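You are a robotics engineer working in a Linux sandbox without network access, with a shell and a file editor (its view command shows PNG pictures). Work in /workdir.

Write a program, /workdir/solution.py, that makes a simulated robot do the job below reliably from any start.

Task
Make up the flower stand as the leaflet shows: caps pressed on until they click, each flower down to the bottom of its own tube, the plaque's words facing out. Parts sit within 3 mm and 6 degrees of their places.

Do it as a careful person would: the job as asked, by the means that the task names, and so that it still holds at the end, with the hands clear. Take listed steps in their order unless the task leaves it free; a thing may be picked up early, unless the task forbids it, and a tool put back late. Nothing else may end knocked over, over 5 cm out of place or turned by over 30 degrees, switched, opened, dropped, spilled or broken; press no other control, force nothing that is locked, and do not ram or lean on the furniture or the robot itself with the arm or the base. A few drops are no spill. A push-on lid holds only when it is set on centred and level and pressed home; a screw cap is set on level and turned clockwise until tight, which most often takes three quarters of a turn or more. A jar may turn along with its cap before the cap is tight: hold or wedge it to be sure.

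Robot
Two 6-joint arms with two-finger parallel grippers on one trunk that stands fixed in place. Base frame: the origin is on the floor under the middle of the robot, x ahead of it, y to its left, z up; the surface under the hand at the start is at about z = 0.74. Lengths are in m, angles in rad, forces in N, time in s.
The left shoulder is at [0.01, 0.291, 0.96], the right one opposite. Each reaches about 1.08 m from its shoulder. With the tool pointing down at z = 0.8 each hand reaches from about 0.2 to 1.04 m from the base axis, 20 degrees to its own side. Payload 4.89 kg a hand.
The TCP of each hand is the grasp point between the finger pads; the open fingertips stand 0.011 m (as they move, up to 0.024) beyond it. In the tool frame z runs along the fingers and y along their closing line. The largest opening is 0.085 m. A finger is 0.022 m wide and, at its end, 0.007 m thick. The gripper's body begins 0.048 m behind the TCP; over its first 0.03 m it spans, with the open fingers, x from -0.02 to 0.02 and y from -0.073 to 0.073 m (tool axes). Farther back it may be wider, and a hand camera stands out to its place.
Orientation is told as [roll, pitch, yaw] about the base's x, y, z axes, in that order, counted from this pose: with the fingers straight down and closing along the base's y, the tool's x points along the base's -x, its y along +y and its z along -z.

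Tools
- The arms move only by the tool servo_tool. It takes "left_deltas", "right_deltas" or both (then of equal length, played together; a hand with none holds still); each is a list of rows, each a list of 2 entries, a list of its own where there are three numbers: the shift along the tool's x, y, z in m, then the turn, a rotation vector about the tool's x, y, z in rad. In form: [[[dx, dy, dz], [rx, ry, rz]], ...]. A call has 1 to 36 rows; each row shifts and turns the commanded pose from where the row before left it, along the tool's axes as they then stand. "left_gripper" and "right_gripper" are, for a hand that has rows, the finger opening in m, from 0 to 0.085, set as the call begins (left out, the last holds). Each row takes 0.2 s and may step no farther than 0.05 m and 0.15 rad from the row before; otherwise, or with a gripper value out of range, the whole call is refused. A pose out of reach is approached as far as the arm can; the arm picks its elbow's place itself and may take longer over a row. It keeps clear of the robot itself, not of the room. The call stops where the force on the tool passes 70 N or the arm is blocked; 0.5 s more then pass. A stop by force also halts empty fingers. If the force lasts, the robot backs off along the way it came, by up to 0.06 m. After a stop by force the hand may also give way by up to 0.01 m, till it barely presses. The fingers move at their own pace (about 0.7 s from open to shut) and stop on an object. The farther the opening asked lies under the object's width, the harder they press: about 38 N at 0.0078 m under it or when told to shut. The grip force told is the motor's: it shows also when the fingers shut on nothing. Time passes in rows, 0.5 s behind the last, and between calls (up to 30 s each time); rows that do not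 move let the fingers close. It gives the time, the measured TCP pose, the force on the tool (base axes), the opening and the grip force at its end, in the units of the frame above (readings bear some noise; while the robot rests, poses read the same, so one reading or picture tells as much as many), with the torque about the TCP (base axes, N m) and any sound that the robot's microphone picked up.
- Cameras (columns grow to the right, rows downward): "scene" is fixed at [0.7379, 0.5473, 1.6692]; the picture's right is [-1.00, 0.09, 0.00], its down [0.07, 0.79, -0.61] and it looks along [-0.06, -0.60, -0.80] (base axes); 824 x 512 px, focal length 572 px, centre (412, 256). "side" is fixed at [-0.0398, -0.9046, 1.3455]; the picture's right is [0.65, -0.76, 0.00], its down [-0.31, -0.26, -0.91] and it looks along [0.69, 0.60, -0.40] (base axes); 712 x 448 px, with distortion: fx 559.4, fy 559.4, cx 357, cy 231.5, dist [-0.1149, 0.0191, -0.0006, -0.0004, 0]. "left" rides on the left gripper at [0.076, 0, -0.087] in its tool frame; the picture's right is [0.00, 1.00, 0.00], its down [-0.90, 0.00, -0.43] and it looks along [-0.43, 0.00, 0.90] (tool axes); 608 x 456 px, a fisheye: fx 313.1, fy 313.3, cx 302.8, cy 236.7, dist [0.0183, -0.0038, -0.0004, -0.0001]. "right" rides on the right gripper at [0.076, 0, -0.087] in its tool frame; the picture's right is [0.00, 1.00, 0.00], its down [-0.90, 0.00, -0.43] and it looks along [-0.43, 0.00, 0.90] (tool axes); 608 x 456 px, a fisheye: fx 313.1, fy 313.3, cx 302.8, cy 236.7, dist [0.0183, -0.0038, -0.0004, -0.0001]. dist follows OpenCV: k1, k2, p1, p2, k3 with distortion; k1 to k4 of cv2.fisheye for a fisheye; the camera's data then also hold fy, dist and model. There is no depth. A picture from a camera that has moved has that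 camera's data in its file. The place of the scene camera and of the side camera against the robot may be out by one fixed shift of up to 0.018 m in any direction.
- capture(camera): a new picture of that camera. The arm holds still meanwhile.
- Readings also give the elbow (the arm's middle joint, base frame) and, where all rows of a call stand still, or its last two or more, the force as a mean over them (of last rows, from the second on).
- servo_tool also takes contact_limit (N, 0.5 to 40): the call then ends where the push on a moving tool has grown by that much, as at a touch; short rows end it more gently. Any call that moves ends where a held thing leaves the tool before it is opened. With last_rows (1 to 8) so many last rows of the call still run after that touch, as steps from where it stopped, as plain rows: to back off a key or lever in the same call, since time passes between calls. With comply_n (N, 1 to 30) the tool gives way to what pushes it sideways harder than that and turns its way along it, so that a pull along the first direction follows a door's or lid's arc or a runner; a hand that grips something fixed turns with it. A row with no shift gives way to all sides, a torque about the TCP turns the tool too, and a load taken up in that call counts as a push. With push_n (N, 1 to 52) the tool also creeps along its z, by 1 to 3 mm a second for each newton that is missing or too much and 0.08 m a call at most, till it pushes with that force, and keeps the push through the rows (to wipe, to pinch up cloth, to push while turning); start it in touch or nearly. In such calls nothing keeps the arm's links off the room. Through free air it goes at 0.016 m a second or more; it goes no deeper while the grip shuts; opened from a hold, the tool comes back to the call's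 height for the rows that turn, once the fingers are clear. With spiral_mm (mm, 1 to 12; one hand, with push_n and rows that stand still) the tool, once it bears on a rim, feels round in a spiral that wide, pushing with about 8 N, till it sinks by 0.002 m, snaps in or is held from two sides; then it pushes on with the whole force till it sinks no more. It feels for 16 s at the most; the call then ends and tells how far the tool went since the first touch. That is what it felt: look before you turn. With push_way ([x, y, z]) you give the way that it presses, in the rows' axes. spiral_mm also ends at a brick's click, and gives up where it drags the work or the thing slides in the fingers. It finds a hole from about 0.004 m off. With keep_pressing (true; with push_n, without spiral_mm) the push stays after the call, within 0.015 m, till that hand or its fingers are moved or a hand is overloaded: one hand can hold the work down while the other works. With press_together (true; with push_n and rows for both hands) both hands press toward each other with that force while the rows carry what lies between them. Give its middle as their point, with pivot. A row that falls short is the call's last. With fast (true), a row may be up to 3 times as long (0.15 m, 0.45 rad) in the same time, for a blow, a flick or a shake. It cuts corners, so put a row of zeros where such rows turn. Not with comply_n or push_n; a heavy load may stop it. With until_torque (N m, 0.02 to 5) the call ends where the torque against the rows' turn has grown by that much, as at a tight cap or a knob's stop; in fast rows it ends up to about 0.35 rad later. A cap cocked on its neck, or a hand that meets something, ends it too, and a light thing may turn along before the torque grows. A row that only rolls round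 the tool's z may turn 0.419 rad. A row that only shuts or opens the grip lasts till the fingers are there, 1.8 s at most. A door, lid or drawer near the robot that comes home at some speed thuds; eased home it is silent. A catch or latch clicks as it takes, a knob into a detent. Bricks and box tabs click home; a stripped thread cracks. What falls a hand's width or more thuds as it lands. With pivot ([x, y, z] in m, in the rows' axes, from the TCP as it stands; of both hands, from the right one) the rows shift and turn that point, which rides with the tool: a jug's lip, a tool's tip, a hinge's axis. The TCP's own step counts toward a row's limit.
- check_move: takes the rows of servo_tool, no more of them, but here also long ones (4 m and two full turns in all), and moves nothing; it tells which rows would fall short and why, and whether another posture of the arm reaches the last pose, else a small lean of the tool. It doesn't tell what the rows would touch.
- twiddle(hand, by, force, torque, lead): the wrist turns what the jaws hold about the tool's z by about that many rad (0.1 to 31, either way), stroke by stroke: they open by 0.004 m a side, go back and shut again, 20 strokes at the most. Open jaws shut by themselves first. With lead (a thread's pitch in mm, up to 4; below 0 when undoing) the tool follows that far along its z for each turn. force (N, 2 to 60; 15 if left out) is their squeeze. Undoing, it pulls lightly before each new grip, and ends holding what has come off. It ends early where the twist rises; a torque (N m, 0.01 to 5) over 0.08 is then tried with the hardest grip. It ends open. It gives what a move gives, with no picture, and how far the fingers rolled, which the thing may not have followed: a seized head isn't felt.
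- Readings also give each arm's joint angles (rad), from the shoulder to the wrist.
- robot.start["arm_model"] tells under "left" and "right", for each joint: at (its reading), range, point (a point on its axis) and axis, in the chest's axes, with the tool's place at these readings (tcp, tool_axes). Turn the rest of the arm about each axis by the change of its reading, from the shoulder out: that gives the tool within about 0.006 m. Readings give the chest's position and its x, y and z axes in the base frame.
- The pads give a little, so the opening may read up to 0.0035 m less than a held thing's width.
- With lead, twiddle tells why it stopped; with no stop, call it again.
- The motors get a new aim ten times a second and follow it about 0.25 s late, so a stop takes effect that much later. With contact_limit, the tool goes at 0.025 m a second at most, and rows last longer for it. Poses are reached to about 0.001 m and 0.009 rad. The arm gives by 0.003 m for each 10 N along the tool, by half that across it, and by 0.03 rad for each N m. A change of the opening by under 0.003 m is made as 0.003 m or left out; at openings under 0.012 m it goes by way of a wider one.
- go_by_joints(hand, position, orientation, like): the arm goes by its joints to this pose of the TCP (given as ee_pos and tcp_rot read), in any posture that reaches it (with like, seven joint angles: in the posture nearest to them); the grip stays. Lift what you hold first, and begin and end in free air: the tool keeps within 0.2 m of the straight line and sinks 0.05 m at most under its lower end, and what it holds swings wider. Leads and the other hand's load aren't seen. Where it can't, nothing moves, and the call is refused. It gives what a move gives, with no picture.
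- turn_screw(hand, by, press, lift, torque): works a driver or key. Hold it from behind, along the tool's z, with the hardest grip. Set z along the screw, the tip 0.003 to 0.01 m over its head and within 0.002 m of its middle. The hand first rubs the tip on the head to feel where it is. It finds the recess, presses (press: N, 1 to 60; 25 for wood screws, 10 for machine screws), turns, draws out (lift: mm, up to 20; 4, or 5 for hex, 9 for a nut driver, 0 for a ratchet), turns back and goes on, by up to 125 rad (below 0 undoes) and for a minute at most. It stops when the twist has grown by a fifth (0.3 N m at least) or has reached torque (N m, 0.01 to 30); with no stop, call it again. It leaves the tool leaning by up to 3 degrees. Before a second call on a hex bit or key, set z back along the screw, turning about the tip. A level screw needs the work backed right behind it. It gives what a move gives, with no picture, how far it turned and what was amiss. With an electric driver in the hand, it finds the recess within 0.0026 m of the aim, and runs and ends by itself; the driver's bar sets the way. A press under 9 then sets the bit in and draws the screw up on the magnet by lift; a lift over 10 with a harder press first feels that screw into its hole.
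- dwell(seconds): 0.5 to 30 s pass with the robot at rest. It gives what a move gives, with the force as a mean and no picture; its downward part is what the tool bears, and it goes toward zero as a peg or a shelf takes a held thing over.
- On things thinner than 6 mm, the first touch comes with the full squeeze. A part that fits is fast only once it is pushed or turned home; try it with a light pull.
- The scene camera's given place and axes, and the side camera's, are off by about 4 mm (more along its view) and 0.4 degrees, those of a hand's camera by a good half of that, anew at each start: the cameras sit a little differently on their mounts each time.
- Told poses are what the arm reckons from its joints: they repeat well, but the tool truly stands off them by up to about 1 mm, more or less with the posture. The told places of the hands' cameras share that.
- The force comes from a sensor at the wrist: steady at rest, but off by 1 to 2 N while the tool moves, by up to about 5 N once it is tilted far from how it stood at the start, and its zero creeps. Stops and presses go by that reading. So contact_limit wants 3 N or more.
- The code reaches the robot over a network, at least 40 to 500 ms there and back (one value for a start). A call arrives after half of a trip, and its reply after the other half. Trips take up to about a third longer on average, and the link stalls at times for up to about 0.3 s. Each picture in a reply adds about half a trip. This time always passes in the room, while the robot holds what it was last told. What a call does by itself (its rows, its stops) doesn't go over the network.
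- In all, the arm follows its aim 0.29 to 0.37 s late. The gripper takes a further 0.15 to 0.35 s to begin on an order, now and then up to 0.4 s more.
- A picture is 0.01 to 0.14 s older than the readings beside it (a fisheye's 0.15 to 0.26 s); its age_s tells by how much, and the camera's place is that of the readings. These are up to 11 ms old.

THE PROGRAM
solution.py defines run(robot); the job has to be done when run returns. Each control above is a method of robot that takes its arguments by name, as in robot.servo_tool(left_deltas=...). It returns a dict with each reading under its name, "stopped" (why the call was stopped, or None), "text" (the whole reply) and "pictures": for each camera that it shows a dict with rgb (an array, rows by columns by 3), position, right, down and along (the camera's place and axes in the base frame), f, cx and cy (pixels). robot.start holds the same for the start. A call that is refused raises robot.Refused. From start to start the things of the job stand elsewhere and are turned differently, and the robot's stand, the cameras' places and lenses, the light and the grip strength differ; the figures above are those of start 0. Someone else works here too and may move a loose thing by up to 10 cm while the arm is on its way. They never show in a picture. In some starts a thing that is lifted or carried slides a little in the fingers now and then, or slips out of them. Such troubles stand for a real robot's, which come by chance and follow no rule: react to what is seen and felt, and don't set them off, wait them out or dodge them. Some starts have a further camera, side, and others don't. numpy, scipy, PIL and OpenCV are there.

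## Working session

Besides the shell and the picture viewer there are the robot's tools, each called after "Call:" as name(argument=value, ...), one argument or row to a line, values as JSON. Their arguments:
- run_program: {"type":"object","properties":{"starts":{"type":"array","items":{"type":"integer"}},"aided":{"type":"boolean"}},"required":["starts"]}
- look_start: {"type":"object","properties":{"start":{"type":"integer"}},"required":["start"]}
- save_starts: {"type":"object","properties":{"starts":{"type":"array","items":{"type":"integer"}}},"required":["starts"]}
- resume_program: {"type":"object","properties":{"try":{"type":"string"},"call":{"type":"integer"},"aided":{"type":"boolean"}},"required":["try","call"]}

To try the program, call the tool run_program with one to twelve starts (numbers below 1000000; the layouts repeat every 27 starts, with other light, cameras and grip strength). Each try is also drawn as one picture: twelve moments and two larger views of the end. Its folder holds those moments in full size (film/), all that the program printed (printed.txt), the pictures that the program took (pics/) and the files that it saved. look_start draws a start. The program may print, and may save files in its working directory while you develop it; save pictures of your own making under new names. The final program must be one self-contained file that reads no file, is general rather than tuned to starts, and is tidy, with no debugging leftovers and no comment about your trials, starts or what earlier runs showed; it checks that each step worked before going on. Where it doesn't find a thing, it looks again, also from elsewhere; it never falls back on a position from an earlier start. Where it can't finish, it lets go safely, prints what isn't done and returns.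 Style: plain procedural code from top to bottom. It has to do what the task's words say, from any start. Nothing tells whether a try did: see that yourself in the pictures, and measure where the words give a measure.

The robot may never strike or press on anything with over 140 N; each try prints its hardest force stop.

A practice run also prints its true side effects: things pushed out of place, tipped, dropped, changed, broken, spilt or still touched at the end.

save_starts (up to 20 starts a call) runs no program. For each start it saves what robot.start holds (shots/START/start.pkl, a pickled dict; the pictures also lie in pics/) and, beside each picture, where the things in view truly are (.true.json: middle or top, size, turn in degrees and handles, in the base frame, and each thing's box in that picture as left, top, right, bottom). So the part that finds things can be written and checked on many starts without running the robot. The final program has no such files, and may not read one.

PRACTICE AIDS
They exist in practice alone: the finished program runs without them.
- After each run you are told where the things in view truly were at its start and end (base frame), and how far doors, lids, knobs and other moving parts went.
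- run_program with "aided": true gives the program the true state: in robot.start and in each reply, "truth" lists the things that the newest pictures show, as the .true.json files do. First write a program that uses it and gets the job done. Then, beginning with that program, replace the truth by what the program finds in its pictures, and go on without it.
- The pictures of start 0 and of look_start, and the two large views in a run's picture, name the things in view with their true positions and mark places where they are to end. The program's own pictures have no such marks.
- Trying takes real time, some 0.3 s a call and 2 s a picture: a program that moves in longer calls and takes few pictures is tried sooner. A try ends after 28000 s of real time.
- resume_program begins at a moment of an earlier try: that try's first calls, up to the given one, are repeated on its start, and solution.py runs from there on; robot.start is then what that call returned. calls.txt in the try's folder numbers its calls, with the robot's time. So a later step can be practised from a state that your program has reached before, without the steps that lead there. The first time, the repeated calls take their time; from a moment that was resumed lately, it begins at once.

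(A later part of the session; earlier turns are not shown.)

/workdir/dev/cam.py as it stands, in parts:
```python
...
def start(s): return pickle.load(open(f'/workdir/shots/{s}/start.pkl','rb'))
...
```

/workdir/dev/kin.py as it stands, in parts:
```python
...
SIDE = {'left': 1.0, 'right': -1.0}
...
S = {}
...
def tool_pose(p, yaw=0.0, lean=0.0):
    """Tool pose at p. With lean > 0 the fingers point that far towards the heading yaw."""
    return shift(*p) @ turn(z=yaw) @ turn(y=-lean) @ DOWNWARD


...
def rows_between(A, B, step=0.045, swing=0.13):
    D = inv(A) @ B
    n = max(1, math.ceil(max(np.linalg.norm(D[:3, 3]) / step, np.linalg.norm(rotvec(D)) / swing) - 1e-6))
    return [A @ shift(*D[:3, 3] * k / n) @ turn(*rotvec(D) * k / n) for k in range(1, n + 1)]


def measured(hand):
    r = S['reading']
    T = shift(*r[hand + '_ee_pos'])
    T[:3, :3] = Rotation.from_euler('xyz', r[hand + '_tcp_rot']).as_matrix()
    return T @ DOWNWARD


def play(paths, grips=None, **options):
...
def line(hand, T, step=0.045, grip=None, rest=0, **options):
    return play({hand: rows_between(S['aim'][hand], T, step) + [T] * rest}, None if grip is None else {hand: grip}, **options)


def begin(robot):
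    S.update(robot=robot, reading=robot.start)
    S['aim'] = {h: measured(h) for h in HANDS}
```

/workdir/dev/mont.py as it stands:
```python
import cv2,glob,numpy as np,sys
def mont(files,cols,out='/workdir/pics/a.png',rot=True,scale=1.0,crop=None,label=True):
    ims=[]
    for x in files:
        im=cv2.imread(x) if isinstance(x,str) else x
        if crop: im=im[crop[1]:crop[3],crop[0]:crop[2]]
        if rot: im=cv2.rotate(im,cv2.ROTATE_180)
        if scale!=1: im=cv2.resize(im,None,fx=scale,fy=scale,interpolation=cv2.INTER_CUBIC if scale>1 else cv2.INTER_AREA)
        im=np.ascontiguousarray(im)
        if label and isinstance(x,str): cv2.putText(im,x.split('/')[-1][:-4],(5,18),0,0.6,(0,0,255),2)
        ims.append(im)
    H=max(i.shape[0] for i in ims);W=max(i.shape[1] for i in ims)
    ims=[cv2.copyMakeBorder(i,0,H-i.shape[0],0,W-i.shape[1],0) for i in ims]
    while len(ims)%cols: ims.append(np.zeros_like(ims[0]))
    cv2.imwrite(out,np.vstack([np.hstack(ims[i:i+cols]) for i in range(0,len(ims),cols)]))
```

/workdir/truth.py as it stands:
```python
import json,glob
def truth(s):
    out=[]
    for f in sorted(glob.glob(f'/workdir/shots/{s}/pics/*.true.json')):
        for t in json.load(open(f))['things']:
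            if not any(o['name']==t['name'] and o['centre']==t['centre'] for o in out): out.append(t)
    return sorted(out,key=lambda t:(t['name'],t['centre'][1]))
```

Call:
run_program(
  starts=[3],
)

```text
start 3: the program ran to its end; ended at 102 s after 63 calls; force stops 0; side effects: none; picture: runs/009_start3/film.png
truly, at the start (base frame, m): slate stand base middle [0.61, -0.057, 0.752], turned -91.0 degrees; stand post middle [0.9, 0.21, 0.78], turned 128.0 degrees; stand post middle [0.461, 0.308, 0.78], turned -32.0 degrees; top rail middle [0.428, -0.222, 0.746], turned 72.0 degrees; water tube middle [0.746, 0.319, 0.805], turned -96.0 degrees; short rose middle [0.578, -0.464, 0.752], turned -100.0 degrees; water tube middle [0.74, 0.259, 0.805], turned -96.0 degrees; short daisy middle [0.858, -0.438, 0.754], turned 2.0 degrees; water tube middle [0.734, 0.199, 0.805], turned -96.0 degrees; short gerbera middle [0.806, -0.381, 0.755], turned 77.0 degrees; water tube middle [0.728, 0.14, 0.805], turned -96.0 degrees; short carnation middle [0.757, -0.163, 0.755], turned 143.0 degrees; gift plaque middle [0.549, -0.336, 0.772], turned -100.0 degrees; tube cap middle [0.773, -0.048, 0.747], turned 85.0 degrees; tube cap middle [0.695, -0.083, 0.747], turned 59.0 degrees; tube cap middle [0.489, -0.011, 0.747], turned -1.0 degrees
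truly, at the end (base frame, m): slate stand base middle [0.61, -0.057, 0.752], turned -91.0 degrees; stand post middle [0.9, 0.21, 0.78], turned 128.0 degrees; stand post middle [0.461, 0.308, 0.78], turned -32.0 degrees; top rail middle [0.428, -0.222, 0.746], turned 72.0 degrees; water tube middle [0.746, 0.319, 0.805], turned -96.0 degrees; short rose middle [0.578, -0.464, 0.752], turned -100.0 degrees; water tube middle [0.74, 0.259, 0.805], turned -96.0 degrees; short daisy middle [0.858, -0.438, 0.754], turned 2.0 degrees; water tube middle [0.734, 0.199, 0.805], turned -96.0 degrees; short gerbera middle [0.806, -0.381, 0.755], turned 77.0 degrees; water tube middle [0.728, 0.14, 0.805], turned -96.0 degrees; short carnation middle [0.757, -0.163, 0.755], turned 143.0 degrees; gift plaque middle [0.549, -0.336, 0.772], turned -100.0 degrees; tube cap middle [0.773, -0.048, 0.747], turned 85.0 degrees; tube cap middle [0.695, -0.083, 0.747], turned 59.0 degrees; tube cap middle [0.489, -0.011, 0.747], turned -1.0 degrees
A [-0.3 -0.1  0.   2.8  1.7  3.1] [-0.1  0.   0.1  1.3 -2.   3.1] [-0.1  0.   0.1  1.3 -2.   3.1]
  slow [-0.7 -0.1  0.2  1.3 -2.   3.1] [-0.7 -0.1  0.2  1.3 -2.   3.1]
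  one [-0.4  0.4 -0.8  1.3 -2.   3.1] [-0.4  0.3 -0.5  1.3 -2.   3.1]
  detour [ 0.1  0.   0.3 -0.5  4.1  0.5] [ 0.1  0.   0.4 -1.2  2.3  0.5]
A [-0.6  0.7 -0.1  0.1 -0.3  2.1] [-0.6  0.4  0.2  0.1 -0.3  4.1] [-0.6  0.4  0.2  0.1 -0.3  4.1]
  slow [-0.8  0.1  0.1  0.1 -0.3  4.1] [-0.8  0.1  0.2  0.1 -0.3  4.1]
  one [-0.4 -0.2 -0.   2.   0.3  4.1] [-0.4 -0.3  0.3  0.1 -0.3  4.1]
  detour [-0.6  0.2  0.3  0.6 -2.2  0.1] [-0.6  0.2  0.3  0.6 -2.2  0.1]
A [-0.6  0.1 -0.1  1.3 -2.4 -1.2] [-0.5  0.1 -0.1  1.3 -2.4  0.8] [-0.5  0.1 -0.1  1.3 -2.4  0.8]
  slow [-0.9 -0.2 -0.2  1.3 -2.4  0.8] [-0.9 -0.2 -0.1  1.3 -2.4  0.8]
  one [-0.3 -0.3  0.1  1.3 -2.4  0.8] [-0.5 -0.4  0.1  1.3 -2.4  0.8]
  detour [-0.6  0.2  0.2  1.6 -1.4 -1.2] [-0.6  0.3  0.3  1.6 -1.4 -1.2]
A [-1.2 -0.  -0.   4.3 -1.6  2.6] [-1.2 -0.1 -0.   2.3 -1.9  1.4] [-1.2 -0.1 -0.   2.3 -1.9  1.4]
  slow [-0.1 -0.7 -0.1  2.3 -1.9  1.4] [-0.2 -0.7 -0.   2.3 -1.9  1.4]
  one [-0.3 -0.2 -0.7  4.3 -1.6  1.6] [-0.2 -0.2 -0.3  2.3 -1.9  1.4]
  detour [-0.2 -0.2 -0.5  2.2 -0.9 -0.6] [-0.2 -0.3 -0.3  2.2 -0.9 -0.6]
A [-0.5 -0.5 -0.6 -3.3 -2.3  0.4] [-0.5 -0.5 -0.5 -4.  -0.2  1.3] [-0.5 -0.5 -0.5 -4.  -0.2  1.3]
  slow [-0.2 -0.4 -0.4 -4.  -0.2  1.3] [-0.1 -0.4 -0.3 -4.  -0.2  1.3]
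  one [-0.1 -0.1 -0.3 -4.  -0.2  1.3] [-0.2 -0.1 -0.3 -4.  -0.2  1.3]
  detour [-0.4  0.2 -0.2 -2.1 -0.5  0.5] [-0.4  0.2 -0.2 -2.1 -0.5  0.5]
A [-0.2 -0.7 -0.9  0.8  2.4 -1.2] [-0.3 -0.4 -0.5 -1.7  1.1  0.5] [-0.3 -0.4 -0.6 -1.7  1.1  0.5]
  slow [-0.8 -0.9 -0.2  0.2  0.5  0.8] [-0.9 -0.9 -0.2 -1.7  1.1  0.5]
  one [-0.5 -0.4 -0.8 -1.7  1.1  0.5] [-0.5 -0.4 -0.6 -1.7  1.1  0.5]
  detour [-0.7 -0.6 -0.4 -0.2 -0.4 -0.2] [-0.7 -0.6 -0.4 -0.2 -0.4 -0.2]
A [-1.1 -0.4 -0.3 -1.7 -1.3 -2.2] [-0.8 -0.5 -0.6 -1.7 -1.3 -3.2] [-0.8 -0.5 -0.6 -1.7 -1.3 -3.2]
  slow [-0.7  0.2 -0.9 -1.7 -1.3 -3.2] [-0.6  0.1 -0.7 -1.7 -1.3 -3.2]
  one [-0.7 -0.7 -1.  -1.7 -1.3 -5.2] [-0.7 -0.6 -0.9 -1.7 -1.3 -3.2]
  detour [-0.9 -0.4 -0.9 -1.3 -3.3 -3.2] [-0.8 -0.4 -0.9 -1.3 -3.3 -3.2]
```

```bash
cd /workdir; cat runs/009_start3/printed.txt
```

```text
A [-0.3 -0.1  0.   2.8  1.7  3.1] [-0.1  0.   0.1  1.3 -2.   3.1] [-0.1  0.   0.1  1.3 -2.   3.1]
  slow [-0.7 -0.1  0.2  1.3 -2.   3.1] [-0.7 -0.1  0.2  1.3 -2.   3.1]
  one [-0.4  0.4 -0.8  1.3 -2.   3.1] [-0.4  0.3 -0.5  1.3 -2.   3.1]
  detour [ 0.1  0.   0.3 -0.5  4.1  0.5] [ 0.1  0.   0.4 -1.2  2.3  0.5]
A [-0.6  0.7 -0.1  0.1 -0.3  2.1] [-0.6  0.4  0.2  0.1 -0.3  4.1] [-0.6  0.4  0.2  0.1 -0.3  4.1]
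  slow [-0.8  0.1  0.1  0.1 -0.3  4.1] [-0.8  0.1  0.2  0.1 -0.3  4.1]
  one [-0.4 -0.2 -0.   2.   0.3  4.1] [-0.4 -0.3  0.3  0.1 -0.3  4.1]
  detour [-0.6  0.2  0.3  0.6 -2.2  0.1] [-0.6  0.2  0.3  0.6 -2.2  0.1]
A [-0.6  0.1 -0.1  1.3 -2.4 -1.2] [-0.5  0.1 -0.1  1.3 -2.4  0.8] [-0.5  0.1 -0.1  1.3 -2.4  0.8]
  slow [-0.9 -0.2 -0.2  1.3 -2.4  0.8] [-0.9 -0.2 -0.1  1.3 -2.4  0.8]
  one [-0.3 -0.3  0.1  1.3 -2.4  0.8] [-0.5 -0.4  0.1  1.3 -2.4  0.8]
  detour [-0.6  0.2  0.2  1.6 -1.4 -1.2] [-0.6  0.3  0.3  1.6 -1.4 -1.2]
A [-1.2 -0.  -0.   4.3 -1.6  2.6] [-1.2 -0.1 -0.   2.3 -1.9  1.4] [-1.2 -0.1 -0.   2.3 -1.9  1.4]
  slow [-0.1 -0.7 -0.1  2.3 -1.9  1.4] [-0.2 -0.7 -0.   2.3 -1.9  1.4]
  one [-0.3 -0.2 -0.7  4.3 -1.6  1.6] [-0.2 -0.2 -0.3  2.3 -1.9  1.4]
  detour [-0.2 -0.2 -0.5  2.2 -0.9 -0.6] [-0.2 -0.3 -0.3  2.2 -0.9 -0.6]
A [-0.5 -0.5 -0.6 -3.3 -2.3  0.4] [-0.5 -0.5 -0.5 -4.  -0.2  1.3] [-0.5 -0.5 -0.5 -4.  -0.2  1.3]
  slow [-0.2 -0.4 -0.4 -4.  -0.2  1.3] [-0.1 -0.4 -0.3 -4.  -0.2  1.3]
  one [-0.1 -0.1 -0.3 -4.  -0.2  1.3] [-0.2 -0.1 -0.3 -4.  -0.2  1.3]
  detour [-0.4  0.2 -0.2 -2.1 -0.5  0.5] [-0.4  0.2 -0.2 -2.1 -0.5  0.5]
A [-0.2 -0.7 -0.9  0.8  2.4 -1.2] [-0.3 -0.4 -0.5 -1.7  1.1  0.5] [-0.3 -0.4 -0.6 -1.7  1.1  0.5]
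  slow [-0.8 -0.9 -0.2  0.2  0.5  0.8] [-0.9 -0.9 -0.2 -1.7  1.1  0.5]
  one [-0.5 -0.4 -0.8 -1.7  1.1  0.5] [-0.5 -0.4 -0.6 -1.7  1.1  0.5]
  detour [-0.7 -0.6 -0.4 -0.2 -0.4 -0.2] [-0.7 -0.6 -0.4 -0.2 -0.4 -0.2]
A [-1.1 -0.4 -0.3 -1.7 -1.3 -2.2] [-0.8 -0.5 -0.6 -1.7 -1.3 -3.2] [-0.8 -0.5 -0.6 -1.7 -1.3 -3.2]
  slow [-0.7  0.2 -0.9 -1.7 -1.3 -3.2] [-0.6  0.1 -0.7 -1.7 -1.3 -3.2]
  one [-0.7 -0.7 -1.  -1.7 -1.3 -5.2] [-0.7 -0.6 -0.9 -1.7 -1.3 -3.2]
  detour [-0.9 -0.4 -0.9 -1.3 -3.3 -3.2] [-0.8 -0.4 -0.9 -1.3 -3.3 -3.2]
```

```bash
cd /workdir
cat > dev/collect.py <<'E'
import pickle
LOG=[]
def snap(h,tag):
    c=S['robot'].capture(camera=h)['pictures'][h]
    r=S['reading']
    LOG.append(dict(tag=tag,hand=h,aim=S['aim'][h].copy(),tcp=measured(h),cam={k:v for k,v in c.items() if k!='rgb'},q=r[h+'_joint angles'],w=r[h+'_gripper_width']))
def run(robot):
    begin(robot)
    z=1.07
    L=[((0.44,0.46,z),0,0),((0.65,0.48,z),0,0),((0.84,0.46,z),0,0.1),((0.81,0.17,z),0,0.1),((0.63,0.17,z),0,0),((0.44,0.15,z),0,0)]
    R=[((0.44,-0.15,z),0,0),((0.63,-0.12,z),0,0),((0.81,-0.16,z),0,0.1),((0.84,-0.50,z),0,0.1),((0.65,-0.50,z),0,0),((0.44,-0.48,z),0,0)]
    for a,b in zip(L,R):
        A,B=tool_pose(*a),tool_pose(*b)
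        pa,pb=rows_between(S['aim']['left'],A),rows_between(S['aim']['right'],B)
        n=max(len(pa),len(pb))+2
        play({'left':pa+[A]*(n-len(pa)),'right':pb})
        snap('left','survey'); snap('right','survey')
    line('left',tool_pose((0.35,0.5,z)))
    for p,yaw,lean in [((0.9,-0.42,z),1.2,0.15)]:
        line('right',tool_pose(p,yaw,lean),rest=2); snap('right','survey')
    base=[t for t in robot.start['truth'] if 'base' in t['name']][0]
    x,y,_=base['centre']
    for h in ('right','left'):
        s=SIDE[h]
        p=(x-0.01,y+0.02*s,0.93)
        line(h,tool_pose((p[0],p[1],1.0)))
        for yaw in (-1.7,0,1.7):
            if yaw>0: pass
            line(h,tool_pose(p,yaw),rest=2); snap(h,'cal'+h)
        line(h,tool_pose((x-0.04,y,1.0)))
        line(h,tool_pose((0.35,0.5*s,z)))
    pickle.dump((LOG,robot.start['truth']),open('log.pkl','wb'))
E
cat dev/kin.py dev/collect.py > solution.py
```

```text
(no output)
```

Call:
run_program(
  starts=[27,5,9,14,16,17,20,24,25,26],
  aided=true,
)

```text
start 27: the program ran to its end; ended at 80 s after 39 calls; force stops 0; side effects: none; picture: runs/010_start27/film.png
truly, at the start (base frame, m): slate stand base middle [0.731, -0.155, 0.752], turned -90.0 degrees; stand post middle [0.855, -0.09, 0.78], turned -75.0 degrees; stand post middle [0.663, 0.185, 0.78], turned -109.0 degrees; top rail middle [0.537, -0.114, 0.746], turned -86.0 degrees; water tube middle [0.843, 0.27, 0.805], turned -90.0 degrees; short rose middle [0.853, -0.656, 0.752], turned -93.0 degrees; water tube middle [0.843, 0.21, 0.805], turned -90.0 degrees; short daisy middle [0.651, -0.535, 0.764], turned -14.0 degrees; water tube middle [0.843, 0.15, 0.805], turned -90.0 degrees; short gerbera middle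 [0.913, -0.165, 0.756], turned -172.0 degrees; water tube middle [0.843, 0.09, 0.805], turned -90.0 degrees; short carnation middle [0.643, -0.268, 0.754], turned 172.0 degrees; gift plaque middle [0.704, -0.414, 0.772], turned -117.0 degrees; tube cap middle [0.612, 0.115, 0.747], turned 71.0 degrees; tube cap middle [0.628, -0.109, 0.747], turned 3.0 degrees; tube cap middle [0.842, 0.014, 0.747], turned 0.0 degrees
truly, at the end (base frame, m): slate stand base middle [0.731, -0.155, 0.752], turned -90.0 degrees; stand post middle [0.855, -0.09, 0.78], turned -75.0 degrees; stand post middle [0.663, 0.185, 0.78], turned -109.0 degrees; top rail middle [0.537, -0.114, 0.746], turned -86.0 degrees; water tube middle [0.843, 0.27, 0.805], turned -90.0 degrees; short rose middle [0.853, -0.656, 0.752], turned -93.0 degrees; water tube middle [0.843, 0.21, 0.805], turned -90.0 degrees; short daisy middle [0.651, -0.535, 0.764], turned -14.0 degrees; water tube middle [0.843, 0.15, 0.805], turned -90.0 degrees; short gerbera middle [0.913, -0.165, 0.756], turned -172.0 degrees; water tube middle [0.843, 0.09, 0.805], turned -90.0 degrees; short carnation middle [0.643, -0.268, 0.754], turned 172.0 degrees; gift plaque middle [0.704, -0.414, 0.772], turned -117.0 degrees; tube cap middle [0.612, 0.115, 0.747], turned 71.0 degrees; tube cap middle [0.628, -0.109, 0.747], turned 3.0 degrees; tube cap middle [0.842, 0.014, 0.747], turned 0.0 degrees

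start 5: the program ran to its end; ended at 69 s after 39 calls; force stops 0; side effects: none; picture: runs/010_start5/film.png
truly, at the start (base frame, m): slate stand base middle [0.774, -0.077, 0.752], turned -92.0 degrees; stand post middle [0.863, -0.002, 0.78], turned -143.0 degrees; stand post middle [0.717, 0.309, 0.78], turned 74.0 degrees; top rail middle [0.652, -0.007, 0.746], turned 89.0 degrees; water tube middle [0.882, 0.282, 0.805], turned -86.0 degrees; short rose middle [0.595, -0.237, 0.752], turned 102.0 degrees; water tube middle [0.886, 0.223, 0.805], turned -86.0 degrees; short daisy middle [0.935, -0.498, 0.754], turned 6.0 degrees; water tube middle [0.89, 0.163, 0.805], turned -86.0 degrees; short gerbera middle [0.848, -0.078, 0.754], turned 7.0 degrees; water tube middle [0.894, 0.103, 0.805], turned -86.0 degrees; short carnation middle [0.988, -0.108, 0.799], turned 173.0 degrees; gift plaque middle [0.727, -0.376, 0.772], turned -81.0 degrees; tube cap middle [0.72, 0.124, 0.747], turned -137.0 degrees; tube cap middle [0.573, 0.143, 0.747], turned 174.0 degrees; tube cap middle [0.793, 0.308, 0.747], turned 138.0 degrees
truly, at the end (base frame, m): slate stand base middle [0.774, -0.077, 0.752], turned -92.0 degrees; stand post middle [0.863, -0.002, 0.78], turned -143.0 degrees; stand post middle [0.717, 0.309, 0.78], turned 74.0 degrees; top rail middle [0.652, -0.007, 0.746], turned 89.0 degrees; water tube middle [0.882, 0.282, 0.805], turned -86.0 degrees; short rose middle [0.595, -0.237, 0.752], turned 102.0 degrees; water tube middle [0.886, 0.223, 0.805], turned -86.0 degrees; short daisy middle [0.935, -0.498, 0.754], turned 6.0 degrees; water tube middle [0.89, 0.163, 0.805], turned -86.0 degrees; short gerbera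 middle [0.848, -0.078, 0.754], turned 7.0 degrees; water tube middle [0.894, 0.103, 0.805], turned -86.0 degrees; short carnation middle [0.988, -0.108, 0.799], turned 173.0 degrees; gift plaque middle [0.727, -0.376, 0.772], turned -81.0 degrees; tube cap middle [0.72, 0.124, 0.747], turned -137.0 degrees; tube cap middle [0.573, 0.143, 0.747], turned 174.0 degrees; tube cap middle [0.793, 0.308, 0.747], turned 138.0 degrees

start 9: the program ran to its end; ended at 70 s after 39 calls; force stops 0; side effects: none; picture: runs/010_start9/film.png
truly, at the start (base frame, m): slate stand base middle [0.654, -0.065, 0.752], turned -93.0 degrees; stand post middle [0.488, 0.209, 0.78], turned -39.0 degrees; stand post middle [0.474, 0.13, 0.78], turned 87.0 degrees; top rail middle [0.771, -0.058, 0.746], turned -87.0 degrees; water tube middle [0.794, 0.374, 0.805], turned -95.0 degrees; short rose middle [0.666, -0.463, 0.752], turned 167.0 degrees; water tube middle [0.789, 0.315, 0.805], turned -95.0 degrees; short daisy middle [0.507, -0.271, 0.754], turned -167.0 degrees; water tube middle [0.783, 0.255, 0.805], turned -95.0 degrees; short gerbera middle [0.7, -0.604, 0.755], turned -32.0 degrees; water tube middle [0.778, 0.195, 0.805], turned -95.0 degrees; short carnation middle [0.716, -0.346, 0.755], turned -5.0 degrees; gift plaque middle [0.633, -0.36, 0.772], turned -90.0 degrees; tube cap middle [0.546, -0.02, 0.747], turned -148.0 degrees; tube cap middle [0.38, -0.065, 0.747], turned -22.0 degrees; tube cap middle [0.908, 0.133, 0.747], turned 99.0 degrees
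truly, at the end (base frame, m): slate stand base middle [0.654, -0.065, 0.752], turned -93.0 degrees; stand post middle [0.488, 0.209, 0.78], turned -39.0 degrees; stand post middle [0.474, 0.13, 0.78], turned 87.0 degrees; top rail middle [0.771, -0.058, 0.746], turned -87.0 degrees; water tube middle [0.794, 0.374, 0.805], turned -95.0 degrees; short rose middle [0.666, -0.463, 0.752], turned 167.0 degrees; water tube middle [0.789, 0.315, 0.805], turned -95.0 degrees; short daisy middle [0.507, -0.271, 0.754], turned -167.0 degrees; water tube middle [0.783, 0.255, 0.805], turned -95.0 degrees; short gerbera middle [0.7, -0.604, 0.755], turned -32.0 degrees; water tube middle [0.778, 0.195, 0.805], turned -95.0 degrees; short carnation middle [0.716, -0.346, 0.755], turned -5.0 degrees; gift plaque middle [0.633, -0.36, 0.772], turned -90.0 degrees; tube cap middle [0.546, -0.02, 0.747], turned -148.0 degrees; tube cap middle [0.38, -0.065, 0.747], turned -22.0 degrees; tube cap middle [0.908, 0.133, 0.747], turned 99.0 degrees

start 14: the program ran to its end; ended at 71 s after 39 calls; force stops 0; side effects: none; picture: runs/010_start14/film.png
truly, at the start (base frame, m): slate stand base middle [0.7, -0.098, 0.752], turned -93.0 degrees; stand post middle [0.857, 0.392, 0.78], turned -86.0 degrees; stand post middle [0.829, -0.067, 0.78], turned -151.0 degrees; top rail middle [0.576, -0.012, 0.746], turned -92.0 degrees; water tube middle [0.827, 0.324, 0.805], turned -84.0 degrees; short rose middle [0.72, -0.453, 0.752], turned 36.0 degrees; water tube middle [0.832, 0.264, 0.805], turned -84.0 degrees; short daisy middle [0.688, -0.631, 0.754], turned 61.0 degrees; water tube middle [0.838, 0.204, 0.805], turned -84.0 degrees; short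 gerbera middle [0.574, -0.432, 0.755], turned -62.0 degrees; water tube middle [0.844, 0.145, 0.805], turned -84.0 degrees; short carnation middle [1.08, -0.227, 0.834], turned -53.0 degrees; gift plaque middle [0.564, -0.248, 0.772], turned -95.0 degrees; tube cap middle [0.916, 0.244, 0.747], turned -16.0 degrees; tube cap middle [0.62, 0.233, 0.747], turned 36.0 degrees; tube cap middle [0.466, 0.166, 0.747], turned -71.0 degrees
truly, at the end (base frame, m): slate stand base middle [0.7, -0.098, 0.752], turned -93.0 degrees; stand post middle [0.857, 0.392, 0.78], turned -86.0 degrees; stand post middle [0.829, -0.067, 0.78], turned -151.0 degrees; top rail middle [0.576, -0.012, 0.746], turned -92.0 degrees; water tube middle [0.827, 0.324, 0.805], turned -84.0 degrees; short rose middle [0.72, -0.453, 0.752], turned 36.0 degrees; water tube middle [0.832, 0.264, 0.805], turned -84.0 degrees; short daisy middle [0.688, -0.631, 0.754], turned 61.0 degrees; water tube middle [0.838, 0.204, 0.805], turned -84.0 degrees; short gerbera middle [0.574, -0.432, 0.755], turned -62.0 degrees; water tube middle [0.844, 0.145, 0.805], turned -84.0 degrees; short carnation middle [1.08, -0.227, 0.834], turned -53.0 degrees; gift plaque middle [0.564, -0.248, 0.772], turned -95.0 degrees; tube cap middle [0.916, 0.244, 0.747], turned -16.0 degrees; tube cap middle [0.62, 0.233, 0.747], turned 36.0 degrees; tube cap middle [0.466, 0.166, 0.747], turned -71.0 degrees

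start 16: the program ran to its end; ended at 65 s after 39 calls; force stops 0; side effects: none; picture: runs/010_start16/film.png
truly, at the start (base frame, m): slate stand base middle [0.508, 0.092, 0.752], turned 178.0 degrees; stand post middle [0.617, 0.199, 0.78], turned 112.0 degrees; stand post middle [0.772, 0.471, 0.78], turned 149.0 degrees; top rail middle [0.452, -0.128, 0.746], turned -96.0 degrees; water tube middle [0.719, 0.392, 0.805], turned -85.0 degrees; short rose middle [0.825, -0.341, 0.752], turned 151.0 degrees; water tube middle [0.724, 0.332, 0.805], turned -85.0 degrees; short daisy middle [0.546, -0.408, 0.754], turned -74.0 degrees; water tube middle [0.73, 0.273, 0.805], turned -85.0 degrees; short gerbera middle [0.709, -0.119, 0.755], turned 161.0 degrees; water tube middle [0.735, 0.213, 0.805], turned -85.0 degrees; short carnation middle [0.724, 0.063, 0.754], turned -10.0 degrees; gift plaque middle [0.55, -0.148, 0.772], turned -105.0 degrees; tube cap middle [0.549, 0.241, 0.747], turned -160.0 degrees; tube cap middle [0.552, 0.329, 0.747], turned 5.0 degrees; tube cap middle [0.479, 0.187, 0.747], turned 1.0 degrees
truly, at the end (base frame, m): slate stand base middle [0.508, 0.092, 0.752], turned 178.0 degrees; stand post middle [0.617, 0.199, 0.78], turned 112.0 degrees; stand post middle [0.772, 0.471, 0.78], turned 149.0 degrees; top rail middle [0.452, -0.128, 0.746], turned -96.0 degrees; water tube middle [0.719, 0.392, 0.805], turned -85.0 degrees; short rose middle [0.825, -0.341, 0.752], turned 151.0 degrees; water tube middle [0.724, 0.332, 0.805], turned -85.0 degrees; short daisy middle [0.546, -0.408, 0.754], turned -74.0 degrees; water tube middle [0.73, 0.273, 0.805], turned -85.0 degrees; short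 gerbera middle [0.709, -0.119, 0.755], turned 161.0 degrees; water tube middle [0.735, 0.213, 0.805], turned -85.0 degrees; short carnation middle [0.724, 0.063, 0.754], turned -10.0 degrees; gift plaque middle [0.55, -0.148, 0.772], turned -105.0 degrees; tube cap middle [0.549, 0.241, 0.747], turned -160.0 degrees; tube cap middle [0.552, 0.329, 0.747], turned 5.0 degrees; tube cap middle [0.479, 0.187, 0.747], turned 1.0 degrees

start 17: the program ran to its end; ended at 76 s after 39 calls; force stops 0; side effects: none; picture: runs/010_start17/film.png
truly, at the start (base frame, m): slate stand base middle [0.67, -0.145, 0.752], turned -94.0 degrees; stand post middle [0.545, 0.393, 0.78], turned -61.0 degrees; stand post middle [0.774, 0.04, 0.78], turned 79.0 degrees; top rail middle [0.573, -0.113, 0.746], turned -89.0 degrees; water tube middle [0.805, 0.312, 0.805], turned -94.0 degrees; short rose middle [0.667, -0.576, 0.752], turned 31.0 degrees; water tube middle [0.8, 0.252, 0.805], turned -94.0 degrees; short daisy middle [0.821, -0.645, 0.754], turned 134.0 degrees; water tube middle [0.796, 0.193, 0.805], turned -94.0 degrees; short gerbera middle [0.835, -0.42, 0.818], turned -113.0 degrees; water tube middle [0.791, 0.133, 0.805], turned -94.0 degrees; short carnation middle [0.871, -0.393, 0.755], turned -8.0 degrees; gift plaque middle [0.551, -0.433, 0.772], turned -124.0 degrees; tube cap middle [0.799, -0.153, 0.747], turned -128.0 degrees; tube cap middle [0.768, -0.071, 0.747], turned -68.0 degrees; tube cap middle [0.704, 0.306, 0.747], turned -152.0 degrees
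truly, at the end (base frame, m): slate stand base middle [0.67, -0.145, 0.752], turned -94.0 degrees; stand post middle [0.545, 0.393, 0.78], turned -61.0 degrees; stand post middle [0.774, 0.04, 0.78], turned 79.0 degrees; top rail middle [0.573, -0.113, 0.746], turned -89.0 degrees; water tube middle [0.805, 0.312, 0.805], turned -94.0 degrees; short rose middle [0.667, -0.576, 0.752], turned 31.0 degrees; water tube middle [0.8, 0.252, 0.805], turned -94.0 degrees; short daisy middle [0.821, -0.645, 0.754], turned 134.0 degrees; water tube middle [0.796, 0.193, 0.805], turned -94.0 degrees; short gerbera middle [0.835, -0.42, 0.818], turned -113.0 degrees; water tube middle [0.791, 0.133, 0.805], turned -94.0 degrees; short carnation middle [0.871, -0.393, 0.755], turned -8.0 degrees; gift plaque middle [0.551, -0.433, 0.772], turned -124.0 degrees; tube cap middle [0.799, -0.153, 0.747], turned -128.0 degrees; tube cap middle [0.768, -0.071, 0.747], turned -68.0 degrees; tube cap middle [0.704, 0.306, 0.747], turned -152.0 degrees

start 20: the program ran to its end; ended at 67 s after 39 calls; force stops 0; side effects: none; picture: runs/010_start20/film.png
truly, at the start (base frame, m): slate stand base middle [0.722, -0.023, 0.752], turned -93.0 degrees; stand post middle [0.529, 0.199, 0.78], turned -19.0 degrees; stand post middle [0.718, 0.404, 0.78], turned 78.0 degrees; top rail middle [0.586, -0.072, 0.746], turned -94.0 degrees; water tube middle [0.844, 0.382, 0.805], turned -94.0 degrees; short rose middle [0.849, -0.051, 0.775], turned -79.0 degrees; water tube middle [0.839, 0.322, 0.805], turned -94.0 degrees; short daisy middle [0.79, -0.551, 0.754], turned -124.0 degrees; water tube middle [0.835, 0.263, 0.805], turned -94.0 degrees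; short gerbera middle [0.568, -0.275, 0.755], turned -97.0 degrees; water tube middle [0.83, 0.203, 0.805], turned -94.0 degrees; short carnation middle [0.817, -0.158, 0.754], turned 129.0 degrees; gift plaque middle [0.726, -0.322, 0.772], turned -63.0 degrees; tube cap middle [0.671, 0.299, 0.747], turned -36.0 degrees; tube cap middle [0.647, 0.431, 0.747], turned 18.0 degrees; tube cap middle [0.974, 0.26, 0.747], turned -100.0 degrees
truly, at the end (base frame, m): slate stand base middle [0.722, -0.023, 0.752], turned -93.0 degrees; stand post middle [0.529, 0.199, 0.78], turned -19.0 degrees; stand post middle [0.718, 0.404, 0.78], turned 78.0 degrees; top rail middle [0.586, -0.072, 0.746], turned -94.0 degrees; water tube middle [0.844, 0.382, 0.805], turned -94.0 degrees; short rose middle [0.849, -0.051, 0.775], turned -79.0 degrees; water tube middle [0.839, 0.322, 0.805], turned -94.0 degrees; short daisy middle [0.79, -0.551, 0.754], turned -124.0 degrees; water tube middle [0.835, 0.263, 0.805], turned -94.0 degrees; short gerbera middle [0.568, -0.275, 0.755], turned -97.0 degrees; water tube middle [0.83, 0.203, 0.805], turned -94.0 degrees; short carnation middle [0.817, -0.158, 0.754], turned 129.0 degrees; gift plaque middle [0.726, -0.322, 0.772], turned -63.0 degrees; tube cap middle [0.671, 0.299, 0.747], turned -36.0 degrees; tube cap middle [0.647, 0.431, 0.747], turned 18.0 degrees; tube cap middle [0.974, 0.26, 0.747], turned -100.0 degrees

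start 24: the program ran to its end; ended at 67 s after 39 calls; force stops 0; side effects: none; picture: runs/010_start24/film.png
truly, at the start (base frame, m): slate stand base middle [0.713, 0.037, 0.752], turned -88.0 degrees; stand post middle [0.67, 0.476, 0.78], turned 133.0 degrees; stand post middle [0.615, 0.357, 0.78], turned 95.0 degrees; top rail middle [0.55, -0.097, 0.746], turned -109.0 degrees; water tube middle [0.858, 0.414, 0.805], turned -91.0 degrees; short rose middle [0.917, -0.327, 0.752], turned 38.0 degrees; water tube middle [0.857, 0.354, 0.805], turned -91.0 degrees; short daisy middle [0.672, -0.399, 0.754], turned -77.0 degrees; water tube middle [0.856, 0.294, 0.805], turned -91.0 degrees; short gerbera middle [0.713, -0.517, 0.755], turned -6.0 degrees; water tube middle [0.855, 0.234, 0.805], turned -91.0 degrees; short carnation middle [1.044, -0.172, 0.756], turned -131.0 degrees; gift plaque middle [0.684, -0.238, 0.772], turned -103.0 degrees; tube cap middle [0.67, 0.259, 0.747], turned -180.0 degrees; tube cap middle [0.789, 0.44, 0.747], turned -171.0 degrees; tube cap middle [0.603, 0.27, 0.747], turned -58.0 degrees
truly, at the end (base frame, m): slate stand base middle [0.713, 0.037, 0.752], turned -88.0 degrees; stand post middle [0.67, 0.476, 0.78], turned 133.0 degrees; stand post middle [0.615, 0.357, 0.78], turned 95.0 degrees; top rail middle [0.55, -0.097, 0.746], turned -109.0 degrees; water tube middle [0.858, 0.414, 0.805], turned -91.0 degrees; short rose middle [0.917, -0.327, 0.752], turned 38.0 degrees; water tube middle [0.857, 0.354, 0.805], turned -91.0 degrees; short daisy middle [0.672, -0.399, 0.754], turned -77.0 degrees; water tube middle [0.856, 0.294, 0.805], turned -91.0 degrees; short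 gerbera middle [0.713, -0.517, 0.755], turned -6.0 degrees; water tube middle [0.855, 0.234, 0.805], turned -91.0 degrees; short carnation middle [1.044, -0.172, 0.756], turned -131.0 degrees; gift plaque middle [0.684, -0.238, 0.772], turned -103.0 degrees; tube cap middle [0.67, 0.259, 0.747], turned -180.0 degrees; tube cap middle [0.789, 0.44, 0.747], turned -171.0 degrees; tube cap middle [0.603, 0.27, 0.747], turned -58.0 degrees

start 25: the program ran to its end; ended at 78 s after 39 calls; force stops 0; side effects: none; picture: runs/010_start25/film.png
truly, at the start (base frame, m): slate stand base middle [0.712, 0.041, 0.752], turned -91.0 degrees; stand post middle [0.834, 0.071, 0.78], turned -41.0 degrees; stand post middle [0.831, 0.502, 0.78], turned -34.0 degrees; top rail middle [0.561, -0.005, 0.746], turned 88.0 degrees; water tube middle [0.855, 0.406, 0.805], turned -97.0 degrees; short rose middle [0.918, -0.281, 0.752], turned 135.0 degrees; water tube middle [0.848, 0.346, 0.805], turned -97.0 degrees; short daisy middle [0.568, -0.304, 0.754], turned -111.0 degrees; water tube middle [0.841, 0.287, 0.805], turned -97.0 degrees; short gerbera middle [0.756, -0.262, 0.755], turned 54.0 degrees; water tube middle [0.833, 0.227, 0.805], turned -97.0 degrees; short carnation middle [0.799, -0.083, 0.775], turned 55.0 degrees; gift plaque middle [0.693, -0.269, 0.772], turned -90.0 degrees; tube cap middle [0.666, 0.242, 0.747], turned -93.0 degrees; tube cap middle [0.595, 0.283, 0.747], turned 57.0 degrees; tube cap middle [0.723, 0.516, 0.747], turned -106.0 degrees
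truly, at the end (base frame, m): slate stand base middle [0.712, 0.041, 0.752], turned -91.0 degrees; stand post middle [0.834, 0.071, 0.78], turned -41.0 degrees; stand post middle [0.831, 0.502, 0.78], turned -34.0 degrees; top rail middle [0.561, -0.005, 0.746], turned 88.0 degrees; water tube middle [0.855, 0.406, 0.805], turned -97.0 degrees; short rose middle [0.918, -0.281, 0.752], turned 135.0 degrees; water tube middle [0.848, 0.346, 0.805], turned -97.0 degrees; short daisy middle [0.568, -0.304, 0.754], turned -111.0 degrees; water tube middle [0.841, 0.287, 0.805], turned -97.0 degrees; short gerbera middle [0.756, -0.262, 0.755], turned 54.0 degrees; water tube middle [0.833, 0.227, 0.805], turned -97.0 degrees; short carnation middle [0.799, -0.083, 0.775], turned 55.0 degrees; gift plaque middle [0.693, -0.269, 0.772], turned -90.0 degrees; tube cap middle [0.666, 0.242, 0.747], turned -93.0 degrees; tube cap middle [0.595, 0.283, 0.747], turned 57.0 degrees; tube cap middle [0.723, 0.516, 0.747], turned -106.0 degrees

start 26: the program ran to its end; ended at 68 s after 39 calls; force stops 0; side effects: none; picture: runs/010_start26/film.png
truly, at the start (base frame, m): slate stand base middle [0.616, 0.051, 0.752], turned -90.0 degrees; stand post middle [0.694, -0.014, 0.757], turned 1.0 degrees; stand post middle [0.346, 0.072, 0.78], turned 161.0 degrees; top rail middle [0.476, -0.043, 0.746], turned 79.0 degrees; water tube middle [0.742, 0.408, 0.805], turned -92.0 degrees; short rose middle [0.799, -0.01, 0.807], turned -68.0 degrees; water tube middle [0.74, 0.348, 0.805], turned -92.0 degrees; short daisy middle [0.532, -0.498, 0.754], turned 85.0 degrees; water tube middle [0.738, 0.288, 0.805], turned -92.0 degrees; short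 gerbera middle [0.81, -0.322, 0.755], turned 69.0 degrees; water tube middle [0.736, 0.228, 0.805], turned -92.0 degrees; short carnation middle [0.496, -0.339, 0.754], turned 83.0 degrees; gift plaque middle [0.575, -0.206, 0.772], turned -94.0 degrees; tube cap middle [0.609, 0.44, 0.747], turned 30.0 degrees; tube cap middle [0.462, 0.227, 0.747], turned -163.0 degrees; tube cap middle [0.816, 0.275, 0.747], turned 148.0 degrees
truly, at the end (base frame, m): slate stand base middle [0.616, 0.051, 0.752], turned -90.0 degrees; stand post middle [0.694, -0.014, 0.757], turned 1.0 degrees; stand post middle [0.346, 0.072, 0.78], turned 161.0 degrees; top rail middle [0.476, -0.043, 0.746], turned 79.0 degrees; water tube middle [0.742, 0.408, 0.805], turned -92.0 degrees; short rose middle [0.799, -0.01, 0.807], turned -68.0 degrees; water tube middle [0.74, 0.348, 0.805], turned -92.0 degrees; short daisy middle [0.532, -0.498, 0.754], turned 85.0 degrees; water tube middle [0.738, 0.288, 0.805], turned -92.0 degrees; short gerbera middle [0.81, -0.322, 0.755], turned 69.0 degrees; water tube middle [0.736, 0.228, 0.805], turned -92.0 degrees; short carnation middle [0.496, -0.339, 0.754], turned 83.0 degrees; gift plaque middle [0.575, -0.206, 0.772], turned -94.0 degrees; tube cap middle [0.609, 0.44, 0.747], turned 30.0 degrees; tube cap middle [0.462, 0.227, 0.747], turned -163.0 degrees; tube cap middle [0.816, 0.275, 0.747], turned 148.0 degrees
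```

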